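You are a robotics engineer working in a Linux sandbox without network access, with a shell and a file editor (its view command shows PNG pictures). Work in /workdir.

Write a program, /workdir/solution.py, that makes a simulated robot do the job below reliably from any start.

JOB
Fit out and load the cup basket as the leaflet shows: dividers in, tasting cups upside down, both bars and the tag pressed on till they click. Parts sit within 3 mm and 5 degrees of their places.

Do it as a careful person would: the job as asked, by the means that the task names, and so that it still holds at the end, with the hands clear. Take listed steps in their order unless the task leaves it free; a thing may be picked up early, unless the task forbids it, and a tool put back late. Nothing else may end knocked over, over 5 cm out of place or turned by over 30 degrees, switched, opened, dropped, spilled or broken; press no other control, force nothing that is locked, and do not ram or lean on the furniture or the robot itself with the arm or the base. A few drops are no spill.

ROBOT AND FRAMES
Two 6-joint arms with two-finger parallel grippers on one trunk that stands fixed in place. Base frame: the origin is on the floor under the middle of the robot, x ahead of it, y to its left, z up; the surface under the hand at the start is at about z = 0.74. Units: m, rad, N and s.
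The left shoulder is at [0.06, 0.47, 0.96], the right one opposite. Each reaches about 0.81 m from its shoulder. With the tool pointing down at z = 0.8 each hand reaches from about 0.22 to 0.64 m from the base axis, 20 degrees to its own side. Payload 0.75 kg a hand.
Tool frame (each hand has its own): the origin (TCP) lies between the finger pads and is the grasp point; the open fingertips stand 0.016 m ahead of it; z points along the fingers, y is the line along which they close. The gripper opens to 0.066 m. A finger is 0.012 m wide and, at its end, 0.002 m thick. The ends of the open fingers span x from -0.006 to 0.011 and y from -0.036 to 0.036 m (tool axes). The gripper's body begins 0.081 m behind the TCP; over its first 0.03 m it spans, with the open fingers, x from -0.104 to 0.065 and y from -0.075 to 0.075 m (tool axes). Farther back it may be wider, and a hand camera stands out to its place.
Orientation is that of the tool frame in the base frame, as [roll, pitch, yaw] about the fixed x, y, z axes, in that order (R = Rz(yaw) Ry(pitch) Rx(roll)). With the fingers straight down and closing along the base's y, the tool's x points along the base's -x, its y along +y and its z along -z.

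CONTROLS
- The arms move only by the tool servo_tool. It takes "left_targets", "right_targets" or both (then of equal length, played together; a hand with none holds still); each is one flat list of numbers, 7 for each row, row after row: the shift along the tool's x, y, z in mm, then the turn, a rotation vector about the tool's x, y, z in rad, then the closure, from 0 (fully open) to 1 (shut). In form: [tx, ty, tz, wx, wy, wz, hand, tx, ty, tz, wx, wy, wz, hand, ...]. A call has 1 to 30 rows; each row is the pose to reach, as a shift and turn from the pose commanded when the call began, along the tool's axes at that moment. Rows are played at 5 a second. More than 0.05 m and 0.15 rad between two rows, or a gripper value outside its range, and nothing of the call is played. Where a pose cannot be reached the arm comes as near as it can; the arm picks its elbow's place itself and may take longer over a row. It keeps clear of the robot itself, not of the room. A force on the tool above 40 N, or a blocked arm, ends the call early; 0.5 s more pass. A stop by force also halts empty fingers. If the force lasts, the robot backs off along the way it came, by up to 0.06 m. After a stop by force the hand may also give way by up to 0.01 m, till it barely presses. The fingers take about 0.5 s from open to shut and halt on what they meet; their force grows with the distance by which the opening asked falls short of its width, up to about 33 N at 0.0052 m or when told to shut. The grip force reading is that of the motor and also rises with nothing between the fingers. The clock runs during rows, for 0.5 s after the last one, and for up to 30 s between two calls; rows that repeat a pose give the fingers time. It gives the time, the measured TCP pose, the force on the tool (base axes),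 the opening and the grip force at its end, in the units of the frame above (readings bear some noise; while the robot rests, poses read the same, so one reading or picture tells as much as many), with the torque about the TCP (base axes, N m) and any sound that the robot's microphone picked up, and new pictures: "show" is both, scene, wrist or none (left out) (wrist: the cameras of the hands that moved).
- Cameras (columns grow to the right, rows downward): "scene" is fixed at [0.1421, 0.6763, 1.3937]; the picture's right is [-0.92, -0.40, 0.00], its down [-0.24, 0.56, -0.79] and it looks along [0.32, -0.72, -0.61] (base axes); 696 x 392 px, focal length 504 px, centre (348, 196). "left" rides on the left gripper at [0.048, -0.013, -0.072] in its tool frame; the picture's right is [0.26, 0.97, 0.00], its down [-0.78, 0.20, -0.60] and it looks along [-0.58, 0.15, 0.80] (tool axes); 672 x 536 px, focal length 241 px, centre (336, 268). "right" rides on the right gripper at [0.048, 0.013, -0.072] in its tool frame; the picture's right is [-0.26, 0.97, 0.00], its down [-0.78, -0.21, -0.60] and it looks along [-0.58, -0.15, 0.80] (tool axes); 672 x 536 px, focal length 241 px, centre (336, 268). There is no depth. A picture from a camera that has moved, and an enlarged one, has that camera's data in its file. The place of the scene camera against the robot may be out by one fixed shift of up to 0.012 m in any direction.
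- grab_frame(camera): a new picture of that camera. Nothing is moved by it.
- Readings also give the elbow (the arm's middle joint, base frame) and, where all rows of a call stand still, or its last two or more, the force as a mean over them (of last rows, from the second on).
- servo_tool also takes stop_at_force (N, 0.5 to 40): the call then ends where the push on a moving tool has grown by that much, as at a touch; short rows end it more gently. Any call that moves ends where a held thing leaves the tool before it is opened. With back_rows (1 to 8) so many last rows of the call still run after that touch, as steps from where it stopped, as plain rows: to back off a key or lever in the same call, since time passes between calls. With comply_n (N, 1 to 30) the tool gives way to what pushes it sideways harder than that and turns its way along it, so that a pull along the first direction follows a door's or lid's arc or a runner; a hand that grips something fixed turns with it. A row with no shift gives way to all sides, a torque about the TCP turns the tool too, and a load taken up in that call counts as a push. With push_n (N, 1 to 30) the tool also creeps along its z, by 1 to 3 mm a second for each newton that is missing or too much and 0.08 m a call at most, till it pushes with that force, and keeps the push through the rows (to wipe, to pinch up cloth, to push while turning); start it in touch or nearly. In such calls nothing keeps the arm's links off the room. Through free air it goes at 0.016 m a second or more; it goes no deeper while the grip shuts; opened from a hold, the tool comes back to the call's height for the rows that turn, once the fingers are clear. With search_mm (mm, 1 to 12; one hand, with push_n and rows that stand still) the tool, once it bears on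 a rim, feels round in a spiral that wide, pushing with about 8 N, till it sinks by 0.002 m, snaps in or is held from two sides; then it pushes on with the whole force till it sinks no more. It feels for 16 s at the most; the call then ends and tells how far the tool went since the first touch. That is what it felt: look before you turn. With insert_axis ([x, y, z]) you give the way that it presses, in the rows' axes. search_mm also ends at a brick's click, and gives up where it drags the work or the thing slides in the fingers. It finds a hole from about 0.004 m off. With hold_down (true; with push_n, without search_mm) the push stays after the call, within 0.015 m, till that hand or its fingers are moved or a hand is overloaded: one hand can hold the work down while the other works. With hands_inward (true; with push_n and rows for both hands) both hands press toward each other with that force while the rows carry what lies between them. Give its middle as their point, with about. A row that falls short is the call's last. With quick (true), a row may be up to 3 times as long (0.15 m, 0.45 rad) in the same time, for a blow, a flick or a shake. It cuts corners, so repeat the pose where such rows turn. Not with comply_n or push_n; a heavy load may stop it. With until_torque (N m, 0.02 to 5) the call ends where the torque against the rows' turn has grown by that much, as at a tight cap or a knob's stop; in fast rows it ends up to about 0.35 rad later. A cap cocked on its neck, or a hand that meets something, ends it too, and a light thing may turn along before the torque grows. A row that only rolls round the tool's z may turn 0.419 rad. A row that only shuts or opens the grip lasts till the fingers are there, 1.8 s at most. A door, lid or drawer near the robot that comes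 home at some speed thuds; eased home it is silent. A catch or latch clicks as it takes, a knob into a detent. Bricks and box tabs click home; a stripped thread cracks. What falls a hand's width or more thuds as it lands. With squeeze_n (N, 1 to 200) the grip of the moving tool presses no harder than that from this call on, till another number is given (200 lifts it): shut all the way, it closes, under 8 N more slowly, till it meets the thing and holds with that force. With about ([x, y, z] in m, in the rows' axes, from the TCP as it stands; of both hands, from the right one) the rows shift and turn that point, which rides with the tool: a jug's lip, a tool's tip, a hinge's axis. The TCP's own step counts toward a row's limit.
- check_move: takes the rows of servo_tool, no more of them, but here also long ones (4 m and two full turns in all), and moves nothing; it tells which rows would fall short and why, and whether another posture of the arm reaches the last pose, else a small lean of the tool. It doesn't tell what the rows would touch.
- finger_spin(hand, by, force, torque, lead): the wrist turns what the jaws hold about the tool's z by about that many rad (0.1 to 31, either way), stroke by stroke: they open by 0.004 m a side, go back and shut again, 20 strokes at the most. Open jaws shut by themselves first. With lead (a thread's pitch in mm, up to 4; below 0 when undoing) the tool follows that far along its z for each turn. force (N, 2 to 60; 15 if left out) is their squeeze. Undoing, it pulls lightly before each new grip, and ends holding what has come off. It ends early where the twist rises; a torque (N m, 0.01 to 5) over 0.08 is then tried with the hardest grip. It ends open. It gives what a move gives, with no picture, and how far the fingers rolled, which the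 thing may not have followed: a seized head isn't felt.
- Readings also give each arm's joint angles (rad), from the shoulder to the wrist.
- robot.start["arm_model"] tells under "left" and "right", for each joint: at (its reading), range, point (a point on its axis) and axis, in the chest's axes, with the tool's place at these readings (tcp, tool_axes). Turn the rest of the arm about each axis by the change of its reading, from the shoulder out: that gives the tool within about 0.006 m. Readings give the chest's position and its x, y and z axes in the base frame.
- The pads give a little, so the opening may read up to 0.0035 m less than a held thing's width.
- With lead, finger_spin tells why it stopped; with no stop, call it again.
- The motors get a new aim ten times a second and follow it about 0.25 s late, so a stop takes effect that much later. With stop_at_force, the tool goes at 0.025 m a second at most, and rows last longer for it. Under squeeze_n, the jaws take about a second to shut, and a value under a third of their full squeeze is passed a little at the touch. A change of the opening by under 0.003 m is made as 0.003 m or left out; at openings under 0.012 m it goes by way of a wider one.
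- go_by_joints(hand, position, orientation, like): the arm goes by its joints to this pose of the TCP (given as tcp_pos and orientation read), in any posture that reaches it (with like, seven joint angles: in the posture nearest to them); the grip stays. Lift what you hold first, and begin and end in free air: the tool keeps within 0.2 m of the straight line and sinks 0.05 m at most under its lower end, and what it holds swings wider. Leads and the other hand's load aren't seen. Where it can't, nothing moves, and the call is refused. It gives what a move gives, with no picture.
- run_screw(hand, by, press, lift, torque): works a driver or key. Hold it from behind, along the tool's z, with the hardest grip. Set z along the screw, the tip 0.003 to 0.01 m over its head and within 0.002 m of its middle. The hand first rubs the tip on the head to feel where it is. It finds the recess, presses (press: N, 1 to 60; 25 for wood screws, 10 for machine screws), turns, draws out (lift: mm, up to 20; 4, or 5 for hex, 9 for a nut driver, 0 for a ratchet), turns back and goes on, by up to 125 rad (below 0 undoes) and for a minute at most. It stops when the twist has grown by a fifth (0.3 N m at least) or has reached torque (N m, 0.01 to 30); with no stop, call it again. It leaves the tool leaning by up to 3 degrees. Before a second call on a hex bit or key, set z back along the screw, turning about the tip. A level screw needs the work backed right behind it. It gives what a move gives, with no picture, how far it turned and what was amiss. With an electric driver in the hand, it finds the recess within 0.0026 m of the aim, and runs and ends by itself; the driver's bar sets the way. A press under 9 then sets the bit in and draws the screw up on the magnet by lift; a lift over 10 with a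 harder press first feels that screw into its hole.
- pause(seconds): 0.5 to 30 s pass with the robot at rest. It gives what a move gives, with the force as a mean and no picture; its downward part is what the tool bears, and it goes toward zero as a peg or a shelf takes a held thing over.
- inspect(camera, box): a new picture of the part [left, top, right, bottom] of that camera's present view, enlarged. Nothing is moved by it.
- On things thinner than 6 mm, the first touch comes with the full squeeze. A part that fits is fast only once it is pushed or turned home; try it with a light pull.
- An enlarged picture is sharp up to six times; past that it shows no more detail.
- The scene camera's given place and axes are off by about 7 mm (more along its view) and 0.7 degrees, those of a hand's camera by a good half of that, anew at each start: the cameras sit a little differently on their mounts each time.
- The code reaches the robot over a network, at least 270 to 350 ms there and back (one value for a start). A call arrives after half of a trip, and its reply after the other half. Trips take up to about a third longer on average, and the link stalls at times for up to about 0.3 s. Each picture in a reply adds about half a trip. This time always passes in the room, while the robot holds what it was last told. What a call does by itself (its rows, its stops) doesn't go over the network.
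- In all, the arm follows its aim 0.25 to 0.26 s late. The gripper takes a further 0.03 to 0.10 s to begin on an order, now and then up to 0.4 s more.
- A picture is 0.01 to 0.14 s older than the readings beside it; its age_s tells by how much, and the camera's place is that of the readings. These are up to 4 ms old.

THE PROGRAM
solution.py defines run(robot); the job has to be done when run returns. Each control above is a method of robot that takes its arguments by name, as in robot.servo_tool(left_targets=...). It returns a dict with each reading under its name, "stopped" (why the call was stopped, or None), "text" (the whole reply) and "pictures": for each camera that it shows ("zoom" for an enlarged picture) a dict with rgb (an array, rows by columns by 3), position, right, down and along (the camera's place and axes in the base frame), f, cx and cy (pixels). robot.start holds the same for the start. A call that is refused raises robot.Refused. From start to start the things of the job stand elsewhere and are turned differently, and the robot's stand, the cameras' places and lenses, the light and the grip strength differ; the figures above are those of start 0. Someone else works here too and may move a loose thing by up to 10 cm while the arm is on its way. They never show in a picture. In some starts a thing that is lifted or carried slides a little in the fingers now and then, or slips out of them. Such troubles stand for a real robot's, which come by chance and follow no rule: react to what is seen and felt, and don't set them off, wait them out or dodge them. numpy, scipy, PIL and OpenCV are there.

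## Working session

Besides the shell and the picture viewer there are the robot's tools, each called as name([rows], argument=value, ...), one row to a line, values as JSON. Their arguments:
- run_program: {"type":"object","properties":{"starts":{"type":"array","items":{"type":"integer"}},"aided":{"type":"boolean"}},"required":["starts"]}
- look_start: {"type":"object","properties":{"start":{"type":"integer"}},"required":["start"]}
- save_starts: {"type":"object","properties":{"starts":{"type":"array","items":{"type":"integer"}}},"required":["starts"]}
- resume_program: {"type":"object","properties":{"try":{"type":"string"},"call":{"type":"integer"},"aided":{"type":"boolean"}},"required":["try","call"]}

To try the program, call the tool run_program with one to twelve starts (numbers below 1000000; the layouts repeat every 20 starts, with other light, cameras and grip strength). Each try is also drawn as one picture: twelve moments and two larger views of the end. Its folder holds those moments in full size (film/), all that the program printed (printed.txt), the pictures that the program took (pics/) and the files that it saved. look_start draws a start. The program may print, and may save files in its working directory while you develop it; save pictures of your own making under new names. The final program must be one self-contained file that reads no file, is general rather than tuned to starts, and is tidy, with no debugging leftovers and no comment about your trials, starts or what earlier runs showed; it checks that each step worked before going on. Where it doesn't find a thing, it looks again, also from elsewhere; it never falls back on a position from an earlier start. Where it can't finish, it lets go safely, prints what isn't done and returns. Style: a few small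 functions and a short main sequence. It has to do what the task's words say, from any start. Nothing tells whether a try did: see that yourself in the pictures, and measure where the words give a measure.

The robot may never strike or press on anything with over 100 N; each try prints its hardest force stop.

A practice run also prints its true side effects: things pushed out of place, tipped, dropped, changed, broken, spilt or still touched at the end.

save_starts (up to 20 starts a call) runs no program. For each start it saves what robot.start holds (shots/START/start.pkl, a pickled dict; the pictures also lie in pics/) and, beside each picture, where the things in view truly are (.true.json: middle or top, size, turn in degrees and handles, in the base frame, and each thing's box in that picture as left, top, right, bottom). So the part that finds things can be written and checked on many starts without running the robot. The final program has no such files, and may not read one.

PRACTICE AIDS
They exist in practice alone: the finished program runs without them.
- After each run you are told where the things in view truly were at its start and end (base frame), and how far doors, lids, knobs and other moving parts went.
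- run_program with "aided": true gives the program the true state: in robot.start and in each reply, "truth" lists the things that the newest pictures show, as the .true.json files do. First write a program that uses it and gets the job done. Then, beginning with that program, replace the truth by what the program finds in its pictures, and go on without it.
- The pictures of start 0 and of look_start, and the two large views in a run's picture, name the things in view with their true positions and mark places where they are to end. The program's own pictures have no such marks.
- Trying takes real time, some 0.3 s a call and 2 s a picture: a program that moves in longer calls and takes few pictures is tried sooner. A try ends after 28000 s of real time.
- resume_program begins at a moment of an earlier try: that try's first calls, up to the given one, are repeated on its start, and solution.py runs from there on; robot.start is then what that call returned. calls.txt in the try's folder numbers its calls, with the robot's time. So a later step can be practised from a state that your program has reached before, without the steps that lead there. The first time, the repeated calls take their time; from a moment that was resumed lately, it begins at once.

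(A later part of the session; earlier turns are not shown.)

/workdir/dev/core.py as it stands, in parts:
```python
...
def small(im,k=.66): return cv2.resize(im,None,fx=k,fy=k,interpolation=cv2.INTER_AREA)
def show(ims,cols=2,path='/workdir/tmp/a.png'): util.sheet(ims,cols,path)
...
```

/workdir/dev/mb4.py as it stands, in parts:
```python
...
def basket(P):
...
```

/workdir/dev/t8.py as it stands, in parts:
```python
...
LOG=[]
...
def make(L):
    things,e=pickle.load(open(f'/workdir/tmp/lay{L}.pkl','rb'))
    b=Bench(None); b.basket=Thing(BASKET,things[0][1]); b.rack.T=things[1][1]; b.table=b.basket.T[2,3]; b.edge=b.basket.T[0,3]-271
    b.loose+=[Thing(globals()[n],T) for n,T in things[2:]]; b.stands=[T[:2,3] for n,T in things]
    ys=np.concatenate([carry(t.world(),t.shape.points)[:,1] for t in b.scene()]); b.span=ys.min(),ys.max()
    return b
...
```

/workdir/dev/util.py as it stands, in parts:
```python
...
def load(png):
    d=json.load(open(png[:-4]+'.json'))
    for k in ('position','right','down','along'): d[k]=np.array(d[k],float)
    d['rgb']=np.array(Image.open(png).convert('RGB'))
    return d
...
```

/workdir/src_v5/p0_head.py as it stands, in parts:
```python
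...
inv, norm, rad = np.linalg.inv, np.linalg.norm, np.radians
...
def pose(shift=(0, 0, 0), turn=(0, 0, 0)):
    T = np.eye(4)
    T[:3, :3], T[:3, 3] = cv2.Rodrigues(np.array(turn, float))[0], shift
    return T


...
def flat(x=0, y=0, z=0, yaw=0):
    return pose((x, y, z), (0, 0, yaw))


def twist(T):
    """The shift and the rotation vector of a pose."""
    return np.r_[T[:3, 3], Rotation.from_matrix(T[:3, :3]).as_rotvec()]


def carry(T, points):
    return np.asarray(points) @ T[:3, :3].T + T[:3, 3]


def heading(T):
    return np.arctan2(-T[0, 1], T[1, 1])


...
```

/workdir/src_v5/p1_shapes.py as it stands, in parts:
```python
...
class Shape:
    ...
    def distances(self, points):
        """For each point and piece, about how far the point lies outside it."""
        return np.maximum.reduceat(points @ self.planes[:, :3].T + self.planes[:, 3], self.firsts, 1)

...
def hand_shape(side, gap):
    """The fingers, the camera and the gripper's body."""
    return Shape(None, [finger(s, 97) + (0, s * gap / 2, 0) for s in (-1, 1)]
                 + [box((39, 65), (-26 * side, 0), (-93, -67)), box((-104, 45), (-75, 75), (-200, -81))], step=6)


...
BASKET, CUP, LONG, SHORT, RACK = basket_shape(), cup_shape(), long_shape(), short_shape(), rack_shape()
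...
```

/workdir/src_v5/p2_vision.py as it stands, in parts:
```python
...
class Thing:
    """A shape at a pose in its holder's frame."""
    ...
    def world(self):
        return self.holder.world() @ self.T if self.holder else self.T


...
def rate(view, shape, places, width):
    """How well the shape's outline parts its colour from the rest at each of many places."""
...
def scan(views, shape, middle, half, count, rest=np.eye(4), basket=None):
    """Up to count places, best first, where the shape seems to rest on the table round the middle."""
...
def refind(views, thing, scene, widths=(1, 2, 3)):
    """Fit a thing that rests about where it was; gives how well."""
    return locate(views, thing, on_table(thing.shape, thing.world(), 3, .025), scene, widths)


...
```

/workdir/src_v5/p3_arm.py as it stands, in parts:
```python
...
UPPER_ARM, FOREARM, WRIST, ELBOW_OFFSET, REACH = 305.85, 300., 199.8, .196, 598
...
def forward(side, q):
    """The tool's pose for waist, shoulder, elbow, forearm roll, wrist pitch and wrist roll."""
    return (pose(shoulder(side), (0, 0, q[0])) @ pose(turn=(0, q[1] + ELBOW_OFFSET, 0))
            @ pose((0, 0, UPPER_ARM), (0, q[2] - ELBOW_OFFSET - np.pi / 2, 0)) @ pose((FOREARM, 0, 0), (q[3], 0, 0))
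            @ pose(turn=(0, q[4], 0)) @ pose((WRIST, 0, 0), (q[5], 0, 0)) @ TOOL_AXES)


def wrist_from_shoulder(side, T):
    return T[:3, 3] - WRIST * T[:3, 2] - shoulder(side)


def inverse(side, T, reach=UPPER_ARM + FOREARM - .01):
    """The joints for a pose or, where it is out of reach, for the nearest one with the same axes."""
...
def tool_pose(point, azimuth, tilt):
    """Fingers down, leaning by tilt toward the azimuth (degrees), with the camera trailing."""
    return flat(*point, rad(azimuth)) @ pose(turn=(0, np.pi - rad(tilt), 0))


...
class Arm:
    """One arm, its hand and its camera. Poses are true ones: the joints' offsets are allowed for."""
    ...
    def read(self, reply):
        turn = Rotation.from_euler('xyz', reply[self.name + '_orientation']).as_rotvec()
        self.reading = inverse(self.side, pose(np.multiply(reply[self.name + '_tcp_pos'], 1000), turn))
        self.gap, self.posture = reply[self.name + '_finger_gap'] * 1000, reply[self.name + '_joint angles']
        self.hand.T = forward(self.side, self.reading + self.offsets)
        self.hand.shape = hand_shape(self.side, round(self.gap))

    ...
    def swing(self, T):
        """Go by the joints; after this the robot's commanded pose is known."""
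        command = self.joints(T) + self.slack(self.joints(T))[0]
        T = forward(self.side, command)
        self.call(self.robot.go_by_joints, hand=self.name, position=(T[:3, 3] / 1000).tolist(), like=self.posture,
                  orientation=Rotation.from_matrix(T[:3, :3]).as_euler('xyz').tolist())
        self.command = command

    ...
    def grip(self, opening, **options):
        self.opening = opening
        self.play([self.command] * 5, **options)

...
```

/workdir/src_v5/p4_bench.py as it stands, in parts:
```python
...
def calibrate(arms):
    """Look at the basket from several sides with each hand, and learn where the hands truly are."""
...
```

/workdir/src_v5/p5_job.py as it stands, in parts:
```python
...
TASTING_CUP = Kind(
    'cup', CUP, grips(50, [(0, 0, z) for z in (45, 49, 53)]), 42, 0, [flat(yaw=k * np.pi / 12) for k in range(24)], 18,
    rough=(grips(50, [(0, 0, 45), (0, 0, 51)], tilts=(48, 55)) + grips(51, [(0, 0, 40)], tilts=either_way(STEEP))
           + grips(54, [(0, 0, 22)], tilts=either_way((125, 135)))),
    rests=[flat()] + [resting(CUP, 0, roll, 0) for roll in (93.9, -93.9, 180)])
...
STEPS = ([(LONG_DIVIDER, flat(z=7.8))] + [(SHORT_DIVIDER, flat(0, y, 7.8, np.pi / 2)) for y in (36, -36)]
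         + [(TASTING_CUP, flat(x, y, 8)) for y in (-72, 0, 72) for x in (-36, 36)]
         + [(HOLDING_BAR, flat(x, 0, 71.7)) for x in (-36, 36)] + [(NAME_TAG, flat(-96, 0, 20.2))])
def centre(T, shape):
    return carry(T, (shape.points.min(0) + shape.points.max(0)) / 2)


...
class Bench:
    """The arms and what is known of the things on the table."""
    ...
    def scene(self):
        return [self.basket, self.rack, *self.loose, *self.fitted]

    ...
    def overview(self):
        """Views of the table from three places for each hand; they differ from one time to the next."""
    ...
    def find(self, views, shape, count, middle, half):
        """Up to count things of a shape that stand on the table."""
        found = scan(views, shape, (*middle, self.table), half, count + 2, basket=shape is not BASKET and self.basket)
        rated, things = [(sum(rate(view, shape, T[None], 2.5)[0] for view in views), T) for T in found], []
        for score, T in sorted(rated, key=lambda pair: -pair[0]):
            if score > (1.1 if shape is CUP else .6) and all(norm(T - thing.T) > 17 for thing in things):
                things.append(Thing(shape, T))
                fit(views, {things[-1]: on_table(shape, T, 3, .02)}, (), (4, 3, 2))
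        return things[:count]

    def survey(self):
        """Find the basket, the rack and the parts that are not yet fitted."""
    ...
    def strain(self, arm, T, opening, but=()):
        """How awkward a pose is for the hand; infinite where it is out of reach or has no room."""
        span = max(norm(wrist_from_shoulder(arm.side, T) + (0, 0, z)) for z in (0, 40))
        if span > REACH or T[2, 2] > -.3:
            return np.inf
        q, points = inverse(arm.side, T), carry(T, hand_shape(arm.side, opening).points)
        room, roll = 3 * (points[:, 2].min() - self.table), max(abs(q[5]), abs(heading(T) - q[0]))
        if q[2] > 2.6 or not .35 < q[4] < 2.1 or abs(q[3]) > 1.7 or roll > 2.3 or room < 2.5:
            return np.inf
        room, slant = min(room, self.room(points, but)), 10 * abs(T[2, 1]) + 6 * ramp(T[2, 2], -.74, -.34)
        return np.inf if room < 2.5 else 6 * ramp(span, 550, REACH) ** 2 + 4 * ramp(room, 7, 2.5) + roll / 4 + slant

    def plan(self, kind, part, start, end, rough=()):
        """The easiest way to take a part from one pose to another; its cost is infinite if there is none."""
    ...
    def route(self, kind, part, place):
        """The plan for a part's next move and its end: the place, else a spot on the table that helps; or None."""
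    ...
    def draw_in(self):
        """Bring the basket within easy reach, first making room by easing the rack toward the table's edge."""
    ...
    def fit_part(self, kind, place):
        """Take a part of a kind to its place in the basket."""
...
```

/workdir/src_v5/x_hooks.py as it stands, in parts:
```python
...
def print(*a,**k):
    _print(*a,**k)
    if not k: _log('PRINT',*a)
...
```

```bash
cd /workdir; grep -n "def load" -A8 dev/util.py; cat > dev/rep.py <<'E'
"""offline replay of a hook-free run from its pictures"""
from core import *
import core
class Fake:
    Refused=KeyError
    def __init__(s,d):
        s.files=[f for f in sorted(glob.glob(d+'/pics/*.png'),key=lambda f:int(os.path.basename(f).split('_')[0])) if '/000_' not in f]; s.i=0
        s.start={'pictures':{n:load(f'{d}/pics/000_{n}.png') for n in('left','right')}}
    def grab_frame(s,camera,box=None):
        p=load(s.files[s.i]); s.i+=1; return {'pictures':{camera:p,'zoom':p}}
    inspect=grab_frame
Arm.read=lambda s,r:None
for n in('move','travel','swing','grip','settle'): setattr(Arm,n,lambda *a,**k:None)
_look=Arm.look
def look(s,points=None,margin=0):
    p=load(s.robot.files[s.robot.i]); C=np.eye(4); C[:3,:3]=Rotation.from_matrix(np.array([p['right'],p['down'],p['along']]).T).as_matrix(); C[:3,3]=np.multiply(p['position'],1000 if abs(np.array(p['position'])).max()<5 else 1)
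    M=pose((48.4,-12.8*s.side,-72.6),Rotation.from_euler('xyz',(-36.65,0,90-14.85*s.side),degrees=True).as_rotvec())
    s.reading=inverse(s.side,C@inv(M)); s.hand.T=forward(s.side,s.reading+s.offsets); s.gap=getattr(s,'gap',66); s.hand.shape=hand_shape(s.side,66)
    return _look(s,None)
Arm.look=look
def bench(run):
    d=f'/workdir/runs/{run}'; R=Fake(d); b=Bench(R); c=f'{d}/cal.pkl'
    if not os.path.exists(c):
        T=calibrate(b.arms); pickle.dump((T,[(a.offsets,a.mount) for a in b.arms]),open(c,'wb'))
    T,A=pickle.load(open(c,'rb'))
    for a,(o,m) in zip(b.arms,A): a.offsets,a.mount,a.gap=o,m,66
    b.basket=Thing(BASKET,T); b.table=T[2,3]
    k=[os.path.basename(f).split('_')[1][0] for f in R.files]; k=''.join(k)
    b.surveys=[i for i in range(len(k)) if k[i:i+6]=='lllrrr']
    return b
def views_at(b,n):
    b.arms[0].robot.i=b.surveys[n]; return [a.look() for a in b.arms for _ in range(3)]
def survey_at(b,n,fitted=0):
    v=views_at(b,n); b.overview=lambda:v
    b.fitted=[Thing(k.shape,p,b.basket) for k,p in STEPS[:fitted]]
    if fitted>=3: b.loose=[t for t in b.loose if t.holder is not b.rack]
    b.survey(); return v
N={id(v):k for k,v in list(globals().items()) if isinstance(v,Shape)}
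def tell(b): print(' '.join(f"{N[id(t.shape)]}{t.world()[:2,3].round().astype(int)}{np.degrees(heading(t.world())):.0f}" for t in b.scene() if t not in b.fitted))
E
cat > dev/r1.py <<'E'
from rep import *
for run,fit_n in (('037_start89',[0,5,9,9]),('037_start92',[0,5,8,8,8,8]),('037_start95',[0,0,8,8]),('037_start90',[0,0,4,4])):
    b=bench(run); print(run,[os.path.basename(b.arms[0].robot.files[i]) for i in b.surveys])
    for n,f in enumerate(fit_n):
        try: survey_at(b,n,f)
        except Trouble as e: print(e)
        tell(b)
E
cd dev; time python r1.py
```

```text
3:def load(png):
4-    d=json.load(open(png[:-4]+'.json'))
5-    for k in ('position','right','down','along'): d[k]=np.array(d[k],float)
6-    d['rgb']=np.array(Image.open(png).convert('RGB'))
7-    return d
8-def proj(p,X):
9-    D=np.asarray(X)-p['position']
10-    z=D@p['along']
11-    return np.stack([p['cx']+p['f']*(D@p['right'])/z,p['cy']+p['f']*(D@p['down'])/z],-1)
037_start89 ['034_left.png', '116_left.png', '149_left.png', '236_left.png', '254_left.png', '272_left.png', '289_left.png', '306_left.png', '323_left.png', '341_left.png', '358_left.png', '375_left.png', '591_left.png']
BASKET[515  68]-0 RACK[321 107]11 LONG[321 107]11 SHORT[288 100]11 SHORT[355 114]11 TAG[317 390]-49 BAR[552 365]85 BAR[ 548 -284]-80 CUP[ 445 -138]-90 CUP[385 286]-90 CUP[480 249]-90 CUP[ 351 -147]-90 CUP[609 258]-90 CUP[ 569 -107]-90
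BASKET[640  80]-5 RACK[321 107]11 TAG[317 390]-49 BAR[552 365]85 BAR[ 548 -284]-80 CUP[480 249]-90 CUP[ 445 -138]-90 CUP[385 286]-90 CUP[ 351 -147]-90
BASKET[551  69]-3 RACK[321 107]11 BAR[552 365]85 BAR[ 548 -284]-80 TAG[317 390]-49
no rack is found
BASKET[551  69]-3 RACK[321 107]11 BAR[552 365]85 BAR[ 548 -284]-80 TAG[317 390]-49
037_start92 ['034_left.png', '242_left.png', '358_left.png', '375_left.png', '393_left.png', '433_left.png', '450_left.png', '467_left.png', '484_left.png', '501_left.png', '517_left.png', '534_left.png']
BASKET[512  19]0 RACK[342  24]3 LONG[342  24]3 SHORT[308  22]3 SHORT[376  26]3 TAG[266 208]-90 BAR[482 292]-79 BAR[ 438 -260]76 CUP[ 470 -174]-90 CUP[ 351 -161]-90 CUP[350 182]-90 CUP[471 194]-90 CUP[ 546 -167]-90 CUP[555 208]-90
BASKET[512  19]0 RACK[342  24]4 TAG[266 208]90 BAR[482 292]-79 BAR[ 438 -261]76 CUP[349 182]-90 CUP[471 194]-90 CUP[555 208]-90
BASKET[512  19]0 RACK[342  24]4 TAG[266 207]84 BAR[482 292]-79 BAR[ 438 -260]76 CUP[316 -96]-90
BASKET[512  19]0 RACK[342  24]4 TAG[266 208]-91 BAR[482 292]-79 BAR[ 438 -261]76
BASKET[512  19]0 RACK[342  24]4 TAG[265 208]-91 BAR[482 292]-79 BAR[ 438 -261]76 CUP[314 -94]-90
BASKET[512  19]0 RACK[342  23]4 TAG[266 207]84 BAR[482 292]-79 BAR[ 438 -260]76
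037_start95 ['034_left.png', '080_left.png', '298_left.png', '386_left.png', '403_left.png', '420_left.png', '437_left.png', '454_left.png', '471_left.png', '488_left.png', '505_left.png', '522_left.png', '538_left.png']
BASKET[615  63]-1 RACK[414  30]9 LONG[414  30]9 SHORT[380  25]9 SHORT[448  36]9 TAG[405 330]55 BAR[ 704 -277]-84 BAR[583 328]-86 CUP[527 252]-90 CUP[ 518 -209]-90 CUP[445 228]-90 CUP[ 578 -109]-90 CUP[660 244]-90 CUP[ 674 -115]-90
BASKET[546  62]1 RACK[381  29]10 LONG[381  29]10 SHORT[348  23]10 SHORT[415  35]10 TAG[404 330]56 BAR[ 705 -277]-84 BAR[583 328]-86 CUP[445 228]-90 CUP[ 518 -209]-90 CUP[527 252]-90 CUP[660 244]-90 CUP[ 579 -108]-90 CUP[ 674 -115]-90
BASKET[546  62]1 RACK[380  30]9 TAG[405 330]56 BAR[ 704 -277]-84 BAR[583 328]-86 CUP[446 228]-90
BASKET[546  61]1 RACK[380  29]9 TAG[405 330]58 BAR[583 327]-85 BAR[ 704 -277]-84
037_start90 ['034_left.png', '085_left.png', '243_left.png', '261_left.png', '278_left.png', '296_left.png', '313_left.png', '331_left.png', '348_left.png', '365_left.png', '382_left.png', '400_left.png', '417_left.png']
BASKET[616  26]0 RACK[444  54]-1 LONG[444  54]-1 SHORT[410  55]-1 SHORT[478  53]-1 TAG[373 155]40 BAR[562 329]81 BAR[ 592 -300]-77 CUP[432 233]-90 CUP[569 237]-90 CUP[ 552 -148]-90 CUP[ 420 -153]-90 CUP[652 223]-90 CUP[ 681 -178]-90
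BASKET[570  41]2 RACK[403  48]-1 LONG[403  48]-1 SHORT[369  49]-1 SHORT[437  47]-1 TAG[374 155]40 BAR[562 329]81 BAR[ 592 -300]-77 CUP[432 232]-90 CUP[ 420 -153]-90 CUP[ 552 -148]-90 CUP[569 237]-90 CUP[653 223]-90 CUP[ 681 -179]-90
BASKET[571  41]1 RACK[434  47]-2 TAG[374 155]40 BAR[562 329]81 BAR[ 592 -300]-77 CUP[432 232]-90 CUP[ 420 -153]-90 CUP[569 237]-90 CUP[ 552 -148]-90 CUP[653 223]-90
BASKET[570  41]1 RACK[400  48]-2 TAG[373 155]41 BAR[ 592 -300]-77 BAR[562 329]81 CUP[432 232]-90 CUP[ 420 -153]-90 CUP[ 551 -148]-90 CUP[569 238]-90 CUP[653 223]-90
real	2m19.361s
user	3m34.425s
sys	0m2.436s
```

```bash
cd /workdir; cat > dev/r2.py <<'E'
from rep import *
run=sys.argv[1]; b=bench(run); ns=list(map(int,sys.argv[3:])); 
for n in ns:
    try: v=survey_at(b,n,int(sys.argv[2]))
    except Trouble as e: v=b.overview()
    t=time.time(); found=scan(v,CUP,(480,b.basket.T[1,3],b.table),(300,480),4,basket=b.basket); print(n,'scan',round(time.time()-t,1))
    for T in found:
        th=Thing(CUP,T); s=sum(rate(x,CUP,T[None],2.5)[0] for x in v); sup=refind(v,th,b.scene(),()); out=[]
        t=time.time()
        for rest in TASTING_CUP.rests[1:]:
            for U in scan(v,CUP,T[:3,3],(30,30),1,rest):
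                th=Thing(CUP,U); s2=sum(rate(x,CUP,U[None],2.5)[0] for x in v); out.append(f'{centre(U,CUP)[:2].round()} {np.degrees(np.arctan2(U[1,2],U[0,2])):.0f} s {s2:.2f} f {refind(v,th,b.scene(),()):.2f}')
        print('  ',T[:2,3].round(),f's {s:.2f} f {sup:.2f} |',' | '.join(out),round(time.time()-t,1),flush=True)
E
cd dev; export OMP_NUM_THREADS=1 OPENBLAS_NUM_THREADS=1; python r2.py 037_start92 8 2 3 5 6 > ../tmp/o1 & python r2.py 037_start95 8 3 4 5 6 > ../tmp/o2; wait; cat ../tmp/o1 ../tmp/o2
```

```text
2 scan 0.5
   [316. -96.] s 1.15 f 0.25 | [309. -97.] -24 s 1.74 f 0.16 | [307. -95.] 158 s 2.74 f 0.50 | [321. -96.] -90 s 0.73 f 0.18 0.6
   [654.  52.] s 0.66 f 0.18 | [682.  52.] 40 s 0.55 f 0.16 | [667.  68.] 164 s 0.66 f 0.23 | [654.  57.] -90 s 0.35 f 0.17 0.7
   [700.  51.] s 0.54 f 0.17 | [698.  37.] 83 s 0.60 f 0.19 | [697.  62.] -103 s 0.64 f 0.17 | [696.  55.] -90 s 0.54 f 0.26 0.6
   [702. 106.] s 0.40 f 0.18 | [721.  97.] 42 s 0.67 f 0.23 | [710.  76.] -104 s 0.59 f 0.18 | [712. 116.] -90 s 0.38 f 0.20 0.6
3 scan 0.4
   [315. -95.] s 1.08 f 0.22 | [308. -94.] -25 s 1.78 f 0.21 | [308. -95.] 157 s 2.97 f 0.45 | [299. -96.] -90 s 1.09 f 0.27 0.5
   [683.  43.] s 0.66 f 0.16 | [683.  55.] 41 s 0.59 f 0.22 | [683.  55.] -117 s 0.74 f 0.25 | [692.  52.] -90 s 0.33 f 0.24 0.6
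   [638. -24.] s 0.50 f 0.19 | [643. -49.] 66 s 0.64 f 0.28 | [627.  -6.] 175 s 0.52 f 0.16 | [633. -34.] -90 s 0.26 f 0.17 0.6
   [737. 220.] s 0.36 f 0.27 | [732. 240.] 48 s 0.52 f 0.27 | [735. 231.] -92 s 0.64 f 0.33 | [726. 226.] -90 s 0.41 f 0.36 0.5
5 scan 0.4
   [316. -95.] s 1.04 f 0.21 | [309. -97.] -25 s 1.81 f 0.20 | [307. -95.] 157 s 2.75 f 0.53 | [ 310. -101.] -90 s 0.73 f 0.21 0.6
   [654.  52.] s 0.73 f 0.21 | [682.  52.] 38 s 0.56 f 0.19 | [672.  78.] 159 s 0.49 f 0.24 | [654.  59.] -90 s 0.37 f 0.18 0.6
   [715. 129.] s 0.34 f 0.15 | [722.  97.] 42 s 0.75 f 0.19 | [722.  96.] -125 s 0.80 f 0.21 | [712. 116.] -90 s 0.34 f 0.16 0.5
   [699. 254.] s 0.31 f 0.27 | [684. 261.] -19 s 0.49 f 0.24 | [727. 228.] -122 s 0.46 f 0.25 | [695. 254.] -90 s 0.33 f 0.26 0.5
6 scan 0.4
   [317. -96.] s 1.02 f 0.22 | [308. -95.] -25 s 1.60 f 0.22 | [308. -95.] 158 s 2.92 f 0.51 | [299. -95.] -90 s 0.98 f 0.24 0.6
   [654.  52.] s 0.67 f 0.18 | [685.  57.] 41 s 0.69 f 0.22 | [662.  63.] 159 s 0.82 f 0.24 | [652.  57.] -90 s 0.38 f 0.17 0.6
   [704.  72.] s 0.40 f 0.17 | [685.  58.] 36 s 0.82 f 0.23 | [683.  54.] -116 s 0.78 f 0.24 | [703.  62.] -90 s 0.54 f 0.24 0.6
   [715. 137.] s 0.38 f 0.22 | [725. 111.] 54 s 0.58 f 0.22 | [734. 124.] -122 s 0.42 f 0.18 | [724. 105.] -90 s 0.43 f 0.19 0.6
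3 scan 0.4
   [605. 268.] s 0.74 f 0.23 | [610. 281.] 84 s 2.34 f 0.56 | [610. 282.] 85 s 2.40 f 0.56 | [609. 267.] -90 s 0.88 f 0.23 0.6
   [759. 105.] s 0.55 f 0.22 | [775. 113.] -16 s 0.46 f 0.18 | [770. 113.] 176 s 0.43 f 0.16 | [787.  93.] -90 s 0.29 f 0.28 0.5
   [775. 306.] s 0.43 f 0.19 | [798. 309.] 50 s 0.61 f 0.24 | [794. 302.] -114 s 0.67 f 0.28 | [795. 300.] -90 s 0.41 f 0.27 0.5
   [616. 326.] s 0.42 f 0.19 | [609. 283.] 80 s 2.15 f 0.48 | [620. 291.] 175 s 1.29 f 0.15 | [609. 292.] -90 s 0.81 f 0.21 0.6
4 scan 0.3
   [604. 269.] s 0.82 f 0.23 | [609. 282.] 85 s 2.18 f 0.59 | [609. 282.] 85 s 2.22 f 0.59 | [607. 267.] -90 s 0.78 f 0.22 0.5
   [759. 105.] s 0.56 f 0.21 | [778. 115.] -16 s 0.54 f 0.19 | [774. 123.] 165 s 0.46 f 0.20 | [786.  91.] -90 s 0.28 f 0.28 0.4
   [615. 321.] s 0.43 f 0.18 | [609. 282.] 82 s 2.17 f 0.55 | [618. 291.] 175 s 1.08 f 0.15 | [609. 291.] -90 s 0.80 f 0.20 0.6
   [774. 305.] s 0.34 f 0.22 | [798. 312.] 49 s 0.56 f 0.26 | [797. 308.] -107 s 0.54 f 0.30 | [795. 301.] -90 s 0.46 f 0.26 0.5
5 scan 0.3
   [609. 274.] s 0.70 f 0.25 | [610. 282.] 83 s 2.13 f 0.58 | [610. 282.] 82 s 2.12 f 0.58 | [610. 269.] -90 s 0.60 f 0.25 0.6
   [ 659. -356.] s 0.49 f 0.12 | [ 636. -334.] 11 s 0.49 f 0.20 | [ 656. -347.] 104 s 0.41 f 0.15 | [ 657. -348.] -90 s 0.43 f 0.14 0.5
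   [759. 106.] s 0.47 f 0.23 | [776. 110.] 78 s 0.31 f 0.24 | [765. 112.] 143 s 0.22 f 0.17 | [762. 113.] -90 s 0.29 f 0.20 0.5
   [772. 300.] s 0.22 f 0.20 | [786. 311.] -27 s 0.41 f 0.22 | [794. 302.] -120 s 0.59 f 0.26 | [796. 300.] -90 s 0.30 f 0.22 0.5
6 scan 0.3
   [605. 269.] s 0.82 f 0.22 | [610. 282.] 85 s 2.37 f 0.50 | [610. 282.] 85 s 2.37 f 0.53 | [610. 292.] -90 s 0.86 f 0.21 0.6
   [758. 104.] s 0.59 f 0.21 | [776. 113.] -18 s 0.50 f 0.17 | [770. 116.] 133 s 0.42 f 0.22 | [760. 112.] -90 s 0.30 f 0.16 0.5
   [615. 321.] s 0.45 f 0.21 | [609. 283.] 81 s 2.24 f 0.47 | [619. 291.] 176 s 1.14 f 0.17 | [610. 292.] -90 s 0.86 f 0.20 0.6
   [780. 314.] s 0.46 f 0.20 | [798. 311.] 49 s 0.58 f 0.28 | [796. 309.] -106 s 0.54 f 0.29 | [795. 301.] -90 s 0.42 f 0.26 0.5
```

```bash
cd /workdir; python - <<'E'
import sys; sys.path.insert(0,'dev')
from core import *
ims=[small(load(f'runs/037_start92/pics/{n}.png')['rgb'],.48) for n in('408_zoom','412_zoom','414_zoom','416_zoom','397_left','404_right','437_left','445_right')]
show(ims,4)
E
awk '$1>=318 && $1<=400' runs/037_start92/calls.txt | awk '{printf "%s:%s:%s ",$1,$2,substr($4,1,4)}'
```

```text
318:696.0:serv 319:696.3:grab 320:701.4:serv 321:701.7:grab 322:706.9:serv 323:707.3:grab 324:712.0:go_b 325:717.1:serv 326:718.1:go_b 327:722.4:serv 328:722.7:grab 329:727.8:serv 330:728.1:grab 331:733.3:serv 332:733.7:grab 333:738.6:serv 334:742.8:serv 335:743.1:grab 336:748.2:serv 337:748.6:grab 338:753.8:serv 339:754.2:grab 340:759.4:go_b 341:764.0:serv 342:765.1:go_b 343:769.4:serv 344:769.7:grab 345:774.7:serv 346:775.1:grab 347:780.3:serv 348:780.7:grab 349:785.3:serv 350:789.6:serv 351:790.0:grab 352:795.0:serv 353:795.4:grab 354:800.6:serv 355:801.0:grab 356:810.5:serv 357:815.9:serv 358:816.3:insp 359:824.4:serv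 360:831.3:serv 361:833.4:serv 362:833.8:insp 363:835.0:serv 364:835.4:insp 365:837.6:serv 366:838.0:insp 367:840.0:serv 368:843.7:serv 369:844.8:serv 370:845.9:serv 371:846.9:serv 372:848.0:serv 373:852.2:serv 374:853.3:go_b 375:856.2:serv 376:859.5:serv 377:861.7:serv 378:868.6:serv 379:870.5:serv 380:871.9:go_b 381:876.2:serv 382:876.5:grab 383:881.6:serv 384:881.9:grab 385:887.2:serv 386:887.5:grab 387:892.2:serv 388:896.5:serv 389:896.8:grab 390:901.9:serv 391:902.2:grab 392:907.4:serv 393:907.8:grab 394:913.1:go_b 395:918.1:serv 396:919.2:go_b 397:923.4:serv 398:923.8:grab 399:928.8:serv 400:929.1:grab 
```

View /workdir/tmp/a.png

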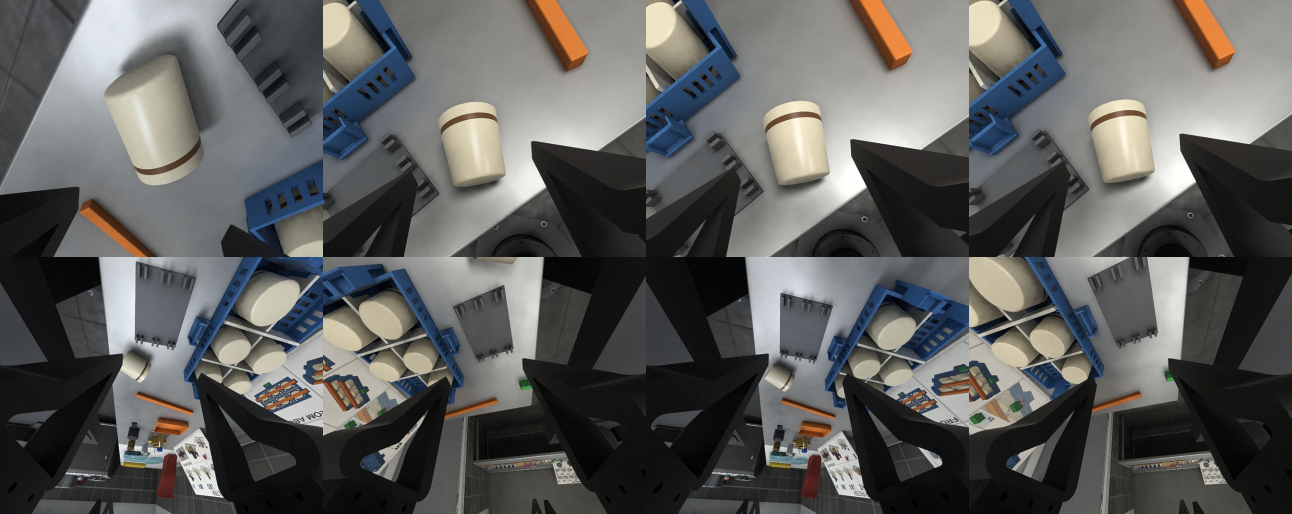

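```bash
cd /workdir; python3 - <<'E'
def edit(p,pairs):
    s=open(p).read()
    for a,b in pairs:
        assert s.count(a)==1,(s.count(a),a)
        s=s.replace(a,b)
    open(p,'w').write(s)
open('/workdir/dev/ed.py','w').write('''def edit(p,pairs):
    p='/workdir/src/'+p; s=open(p).read()
    for a,b in pairs:
        assert s.count(a)==1,(s.count(a),a)
        s=s.replace(a,b)
    open(p,'w').write(s)
''')
edit('src/p5_job.py',[('''        """Up to count things of a shape that stand on the table."""
        found = scan(views, shape, (*middle, self.table), half, count + 2, basket=shape is not BASKET and self.basket)
        rated, things = [(sum(rate(view, shape, T[None], 2.5)[0] for view in views), T) for T in found], []
        for score, T in sorted(rated, key=lambda pair: -pair[0]):
            if score > (1.1 if shape is CUP else .6) and all(norm(T - thing.T) > 17 for thing in things):
''','''        """Up to count things of a shape that stand on the table, or cups that lie on it."""
        rests, basket = TASTING_CUP.rests[:3] if shape is CUP else [flat()], shape is not BASKET and self.basket
        found = [T for rest in rests for T in scan(views, shape, (*middle, self.table), half, count + 2, rest, basket)]
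        rated, things = [(sum(rate(view, shape, T[None], 2.5)[0] for view in views), T) for T in found], []
        for score, T in sorted(rated, key=lambda pair: -pair[0]):
            gaps = [shape.distances(carry(inv(thing.T), [centre(T, shape)])).min() for thing in things]
            if score > (1.1 if shape is CUP else .6) and min(gaps, default=9) > 8:
''')])
E
cat > dev/r3.py <<'E'
from rep import *
b=bench('037_start92'); survey_at(b,0,0); t=time.time(); v=survey_at(b,4,8); tell(b); print(time.time()-t)
part=[t for t in b.loose if t.shape is CUP][0]; print(part.T)
kind,place=STEPS[8]
p,end=b.route(kind,part,b.basket.T@place)
g=p.grip.pick; print(p.cost,p.arm.name,p.grip.width,g,np.degrees(np.arccos(-g[2,2])),'\n',part.T@p.start@g,'\n',end)
E
cd dev; python r3.py; grep -h "take cup" ../runs/03[056]_*/trace.txt | awk '{print $(NF-4), $NF}' | sort | awk '{a[$1]=a[$1]" "$2} END{for(k in a) print k, substr(a[k],1,200), "...", substr(a[k],length(a[k])-60)}'; grep -h "take cup" ../runs/03[056]_*/trace.txt | grep -v "w 50"
```

```text
BASKET[512  19]0 RACK[342  24]4 TAG[265 208]-91 BAR[482 292]-79 BAR[ 438 -261]76 CUP[ 336 -108]-24
12.81686019897461
[[  -0.06    0.41   -0.91  335.7 ]
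 [   0.03    0.91    0.41 -107.69]
 [   1.     -0.     -0.07  769.41]
 [   0.      0.      0.      1.  ]]
6.835693248570013 right 50 [[-0.   -1.    0.   -0.  ]
 [-0.67  0.    0.74 -7.86]
 [-0.74  0.   -0.67 57.19]
 [ 0.    0.    0.    1.  ]] 48.00000000000002 
 [[  0.64  -0.41   0.65 283.22]
 [ -0.28  -0.91  -0.3  -83.97]
 [  0.72   0.    -0.7  773.37]
 [  0.     0.     0.     1.  ]] 
 [[   1.      0.      0.    389.8 ]
 [   0.      1.      0.   -118.33]
 [   0.      0.      1.    740.95]
 [   0.      0.      0.      1.  ]]
50  47.8 47.9 48.0 48.1 48.2 48.2 48.3 48.3 48.4 48.4 48.4 48.4 48.4 48.4 48.4 48.4 48.5 48.5 48.5 48.6 48.6 48.6 48.6 48.6 48.6 48.6 48.6 48.6 48.7 48.7 48.7 48.7 48.7 48.8 48.8 48.8 48.8 48.8 48.8 48.9 ... 2 50.2 50.2 50.2 50.3 50.4 65.5 65.5 65.8 65.9 65.9 66.0 66.1
51  49.1 ...  49.1
[172] take cup [ 461.  -205.6] right up [-1.   0.  -0.1] tilt 48 g 13 w 51 cost 6.7 gap 49.1
```

```bash
cd /workdir; cat > src/x_reach.py <<'E'


def run(robot):
    b = Bench(robot)
    for arm in b.arms: arm.swing(arm.rest)
    n = 0
    for arm in b.arms:
        for z in (913, 880):
          for y in (-120, -24, 60, 140, 240):
            out = []
            for x in (120, 140, 160, 180, 200, 220, 240):
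                W = np.array([x, y * arm.side, z]); tilt = np.degrees(np.arccos((z - 773) / 200))
                T = tool_pose((0, 0, 0), 25 * arm.side * (1 if y < 0 else 0), tilt); T[:3, 3] = W + 200 * T[:3, 2]
                o = inv(forward(arm.side, arm.command))
                r = robot.check_move(**{arm.name + '_targets': [float(v) for U in (flat(z=120) @ T, T) for v in (*twist(o @ U), 0)]})
                t = r['text']
                if n < 3 or (x == 160 and y == -24): print(arm.name, W, t[:400])
                n += 1
                out.append('ok' if 'short' not in t else 'robot' if 'robot' in t or 'itself' in t else 'X')
            print(arm.name, z, y, out)
E
dev/build.sh p0_head.py p1_shapes.py p2_vision.py p3_arm.py p4_bench.py p5_job.py x_reach.py
```

```text
(no output)
```

run_program(starts=[12], aided=true)

```text
start 12: the program ran to its end; ended at 60 s after 142 calls; force stops 0; side effects: none; picture: runs/038_start12/film.png
truly, at the start (base frame, m): 
truly, at the end (base frame, m): 
left [ 120 -120  913] left hand would fall short: row 2 (row 2: the arm would meet the robot's body; short by 0.055 m and 0.0 rad; no clear posture reaches the last pose from here)
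left [ 140 -120  913] left hand would fall short: row 2 (row 2: the arm would meet the robot's body; short by 0.025 m and 0.0 rad; no clear posture reaches the last pose from here)
left [ 160 -120  913] left hand would fall short: row 2 (row 2: joint 2 at its end (1 is at the shoulder); short by 0.038 m and 0.0 rad; no clear posture reaches the last pose from here; it does with the tool turned by [-0.175, -0.07, -0.192] rad about the base axes)
left 913 -120 ['robot', 'robot', 'X', 'X', 'X', 'X', 'X']
left [160 -24 913] every row is in reach
left 913 -24 ['robot', 'robot', 'ok', 'ok', 'ok', 'ok', 'ok']
left 913 60 ['robot', 'ok', 'ok', 'ok', 'ok', 'ok', 'ok']
left 913 140 ['robot', 'ok', 'ok', 'ok', 'ok', 'ok', 'ok']
left 913 240 ['robot', 'ok', 'ok', 'ok', 'ok', 'ok', 'ok']
left 880 -120 ['X', 'X', 'X', 'X', 'X', 'X', 'X']
left [160 -24 880] left hand would fall short: row 2 (row 2: the arm would meet the robot's body; short by 0.015 m and 0.0 rad; another posture of the arm reaches the last pose)
left 880 -24 ['robot', 'robot', 'robot', 'ok', 'ok', 'ok', 'ok']
left 880 60 ['robot', 'robot', 'robot', 'ok', 'ok', 'ok', 'ok']
left 880 140 ['robot', 'robot', 'robot', 'ok', 'ok', 'ok', 'ok']
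left 880 240 ['robot', 'robot', 'robot', 'ok', 'ok', 'ok', 'ok']
right 913 -120 ['robot', 'X', 'X', 'X', 'X', 'X', 'X']
right [160  24 913] every row is in reach
right 913 -24 ['robot', 'robot', 'ok', 'ok', 'ok', 'ok', 'ok']
right 913 60 ['robot', 'ok', 'ok', 'ok', 'ok', 'ok', 'ok']
right 913 140 ['robot', 'ok', 'ok', 'ok', 'ok', 'ok', 'ok']
right 913 240 ['robot', 'ok', 'ok', 'ok', 'ok', 'ok', 'ok']
right 880 -120 ['X', 'X', 'X', 'X', 'X', 'X', 'X']
right [160  24 880] right hand would fall short: row 2 (row 2: the arm would meet the robot's body; short by 0.015 m and 0.0 rad; another posture of the arm reaches the last pose)
right 880 -24 ['robot', 'robot', 'robot', 'ok', 'ok', 'ok', 'ok']
right 880 60 ['robot', 'robot', 'robot', 'ok', 'ok', 'ok', 'ok']
right 880 140 ['robot', 'robot', 'robot', 'ok', 'ok', 'ok', 'ok']
right 880 240 ['robot', 'robot', 'robot', 'ok', 'ok', 'ok', 'ok']
```

```bash
cd /workdir; dev/build.sh p0_head.py p1_shapes.py p2_vision.py p3_arm.py p4_bench.py p5_job.py; cd dev; python - <<'E'
from ed import edit
edit('p5_job.py',[('''        span = max(norm(wrist_from_shoulder(arm.side, T) + (0, 0, z)) for z in (0, 40))
        if span > REACH or T[2, 2] > -.3:
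''','''        wrist = wrist_from_shoulder(arm.side, T)
        span = max(norm(wrist), norm(wrist + (0, 0, 40)))
        if span > REACH or wrist[0] < 125 or T[2, 2] > -.3:
''')])
E
cat > t13.py <<'E'
from t8 import *
b=make(10); b.draw_in(); b.loose=[t for t in b.loose if t.shape not in (LONG,SHORT)]
cups=[t for t in b.loose if t.shape is CUP]
def costs(order):
    b.fitted=[Thing(k.shape,p,b.basket) for k,p in STEPS[:3]]; out=[]
    for x,y in order:
        pl=flat(x,y,8); W=b.basket.T@pl; p=b.plan(TASTING_CUP,None,W,W)
        out.append(f"{p.arm.name.upper()}{np.degrees(np.arccos(-p.grip.pick[2,2])):.0f}/{p.grip.pick[2,3]:.0f}:{p.cost:.0f}" if p.arm else '  X  '); b.fitted.append(Thing(CUP,pl,b.basket))
    return ' '.join(out)
b.loose=[]
for X,Y in ((515,45),(545,45),(561,36),(571,41),(571,30),(571,15),(580,30),(590,30),(590,0)):
    b.basket.T=flat(X,Y,b.table); print(X,Y)
    print('  near first',costs([(x,y) for y in(-72,0,72) for x in(-36,36)]))
    print('  far first ',costs([(x,y) for y in(-72,0,72) for x in(36,-36)]))
    print('  mid far   ',costs([(x,y) for x in(36,-36) for y in(0,-72,72)]))
    print('  far row   ',costs([(x,y) for x in(36,-36) for y in(-72,0,72)]))
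E
python t13.py
```

```text
515 45
  near first L27/63:4 L37/66:10 L16/64:2 L27/63:4 L16/64:3 L22/67:5
  far first  L42/66:7 L27/63:4 L27/63:4 L16/64:2 L22/67:5 L16/64:3
  mid far    L27/63:4 R37/66:7 L22/67:5 L16/64:2 L27/63:4 L16/64:3
  far row    L42/66:7 L27/63:4 L22/67:5 L27/63:4 L16/64:2 L16/64:3
545 45
  near first R27/67:5 R37/66:16 L22/63:3 L37/66:6 L10/67:4 L27/67:7
  far first  R42/66:11 R27/67:5 L37/62:6 L22/63:3 L32/67:6 L10/67:4
  mid far    L37/62:6 R42/66:11 L32/67:6 L22/63:3 R27/67:5 L10/67:4
  far row    R42/66:11 L37/62:6 L32/67:6 R27/67:5 L22/63:3 L10/67:4
561 36
  near first R32/67:6 R37/66:19 L27/63:3 L42/66:7 L16/68:4 L32/67:10
  far first  R42/66:14 R32/67:6 L42/66:7 L27/63:3 L37/66:7 L16/68:4
  mid far    L42/66:7 R42/66:14 L37/66:7 L27/63:3 R32/67:6 L16/68:4
  far row    R42/66:14 L42/66:7 L37/66:7 R32/67:6 L27/63:3 L16/68:4
571 41
  near first R32/67:6   X   L27/63:4 L42/66:7 L16/68:4 L32/67:11
  far first  R42/66:18 R32/67:6 L42/66:7 L27/63:4 L42/66:8 L16/68:4
  mid far    L42/66:7 R42/66:18 L42/66:8 L27/63:4 R32/67:6 L16/68:4
  far row    R42/66:18 L42/66:7 L42/66:8 R32/67:6 L27/63:4 L16/68:4
571 30
  near first R32/67:6   X   L27/63:4 L42/66:8 L22/67:5 L32/67:13
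  far first  R42/66:16 R32/67:6 L42/66:8 L27/63:4 L42/66:8 L22/67:5
  mid far    L42/66:8 R42/66:16 L42/66:8 L27/63:4 R32/67:6 L22/67:5
  far row    R42/66:16 L42/66:8 L42/66:8 R32/67:6 L27/63:4 L22/67:5
571 15
  near first R27/67:6 R37/66:18 L32/63:5 L42/66:10 L22/67:5 L32/67:15
  far first  R42/66:13 R27/67:6 L42/66:10 L32/63:5 L42/66:9 L22/67:5
  mid far    L42/66:10 R42/66:13 L42/66:9 L32/63:5 R27/67:6 L22/67:5
  far row    R42/66:13 L42/66:10 L42/66:9 R27/67:6 L32/63:5 L22/67:5
580 30
  near first R32/67:6   X   L32/63:5 L42/66:10 L22/67:5 L32/67:15
  far first  R42/62:23 R32/67:6 L42/66:9 L32/63:5 L42/66:10 L22/67:5
  mid far    L42/66:9 R42/62:23 L42/66:10 L32/63:5 R32/67:6 L22/67:5
  far row    R42/62:23 L42/66:9 L42/66:10 R32/67:6 L32/63:5 L22/67:5
590 30
  near first R37/66:7   X   L32/63:5 L42/66:12 L22/67:5 L32/67:19
  far first    X   R37/66:7 L42/66:12 L32/63:5 L42/66:12 L22/67:5
  mid far    L42/66:12   X   L42/66:12 L32/63:5 R37/66:7 L22/67:5
  far row      X   L42/66:12 L42/66:12 R37/66:7 L32/63:5 L22/67:5
590 0
  near first R32/67:6   X   L37/62:6 R42/66:23 L32/67:6   X  
  far first  R42/66:17 R32/67:6 L42/66:19 L37/62:6 L42/66:17 L32/67:6
  mid far    L42/66:19 R42/66:17 L42/66:17 R37/62:5 R32/67:6 L32/67:6
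  far row    R42/66:17 L42/66:19 L42/66:17 R32/67:6 L37/62:6 L32/67:6
```

```bash
cd /workdir; grep -h "TASTING_CUP, flat" src_v*/p5_job.py; cd dev; cat > t14.py <<'E'
from t8 import *
import os
for L in map(int,sys.argv[1:]):
  res=[]
  for xs in((-36,36),(36,-36)):
    STEPS[3:9]=[(TASTING_CUP,flat(x,y,8)) for y in(-72,0,72) for x in xs]
    b=make(L); LOG.clear()
    if b.basket.T[0,3]>535: b.draw_in()
    b.basket.T=flat(x=float(os.environ.get('LAG',0)))@b.basket.T
    try:
        for i,(kind,place) in enumerate(STEPS):
            if i==3: LOG.clear()
            b.fit_part(kind,place)
    except Trouble as e: LOG.append('XXXX')
    res.append(' '.join(l for l in LOG if l[0] in 'cX'))
  print(L,b.basket.T[:2,3].round(),' || '.join(res),flush=True)
E
LAG=8 ./par.sh t14.py
```

```text
         + [(TASTING_CUP, flat(x, y, 8)) for y in (-72, 0, 72) for x in (-36, 36)]
         + [(TASTING_CUP, flat(x, y, 8)) for y in (-72, 0, 72) for x in (-36, 36)]
         + [(TASTING_CUP, flat(x, y, 8)) for y in (-72, 0, 72) for x in (-36, 36)]
         + [(TASTING_CUP, flat(x, y, 8)) for y in (-72, 0, 72) for x in (-36, 36)]
         + [(TASTING_CUP, flat(x, y, 8)) for y in (-72, 0, 72) for x in (-36, 36)]
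0 [522.  44.] cR16:4 cR37:8 cR32:4 cL27:4 cL10:2 cL16:4 || cR37:7 cR16:4 cR42:10 cL16:1 cL16:4 cL10:2
1 [530.  75.] cR42:8 cR42:11 cL32:3 cL27:3 cL10:1 cL10:3 || cR42:11 cR27:5 cL32:4 cL16:1 cL16:3 cL10:2
2 [529.  50.] cR27:4 cR37:9 cL32:3 cL27:4 cL10:2 cL16:4 || cR42:8 cR22:4 cL32:4 cL22:2 cL16:4 cL10:2
3 [523. 170.] cL32:6 cL22:3 cL10:1 cL10:1 cL10:1 cL10:1 || cL37:5 cL16:1 cL10:1 cL10:1 cL10:1 cL10:1
4 [525.  18.] cR27:5 cR32:7 cR27:3 cL32:5 cL10:2 cL27:5 || cR32:6 cR10:2 cL42:8 cL22:2 cL27:5 cL10:2
5 [519.  21.] cR10:2 cR32:7 cR27:3 cL32:4 cL10:2 cL16:5 || cR32:6 cR10:2 cL37:5 cL22:2 cL22:5 cL10:2
6 [556.  34.] cR27:5 cR42:11 cL27:3 cL37:7 cL16:3 cL32:7 || cR42:10 cR27:5 cL37:5 cL22:2 cL32:7 cL10:3
7 [522. -30.] cR27:3 cR16:5 cR16:2 cL42:9 cL16:3 cL32:7 || cR27:5 cR10:1 cR32:5 cL27:3 cL37:7 cL16:3
8 [530.  30.] cR16:4 cR32:8 cR32:3 cL32:5 cL10:3 cL27:5 || cR37:7 cR16:3 cR42:10 cL22:2 cL27:5 cL10:2
9 [522.  66.] cR27:5 cR37:9 cL32:4 cL27:3 cL10:2 cL16:3 || cR42:8 cR27:5 cL37:5 cL16:1 cL16:3 cL10:1
10 [569.  36.] cR37:7 cR42:13 cR37:6 cL37:7 cL16:3 cL32:8 || cR42:12 cR32:5 cL42:8 cL27:2 cL37:7 cL16:3
11 [521.  35.] cR16:3 cR32:7 cR32:3 cL27:4 cL10:2 cL16:4 || cR37:7 cR16:3 cR42:9 cL22:2 cL16:5 cL10:2
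12 [519.  18.] cR10:2 cR32:6 cR27:3 cL32:5 cL10:2 cL27:5 || cR32:6 cR10:2 cL37:5 cL22:1 cL27:5 cL10:2
13 [522.  52.] cR32:5 cR37:8 cR32:4 cL27:3 cL10:2 cL16:4 || cR37:7 cR16:4 cL37:5 cL16:1 cL16:4 cL10:2
14 [530.  23.] cR16:3 cR32:8 cR32:3 cL32:5 cL10:2 cL27:5 || cR37:7 cR16:3 cL37:6 cL22:2 cL27:5 cL10:2
15 [548.  54.] cR27:5 cR42:12 cR37:5 cL32:5 cL10:2 cL27:6 || cR42:10 cR42:8 cL32:4 cR37:5 cL27:5 cL10:2
16 [519. 120.] cR37:6 cL32:5 cL10:1 cL16:2 cL10:2 cL10:2 || cR27:2 cL27:3 cL32:4 cL16:2 cL10:1 cL10:2 cL10:1
17 [523.  36.] cR22:4 cR32:8 cL32:3 cL32:4 cL10:2 cL16:5 || cR37:7 cR16:3 cL32:4 cL22:2 cL16:5 cL10:2
18 [524.  49.] cR27:5 cR37:8 cL27:2 cL27:4 cL10:2 cL16:4 || cR37:7 cR16:4 cL32:4 cL16:1 cL16:4 cL10:2
19 [527.  22.] cR16:3 cR32:7 cR27:3 cL32:5 cL10:2 cL27:5 || cR37:7 cR16:3 cL37:7 cL22:2 cL27:5 cL10:2
```

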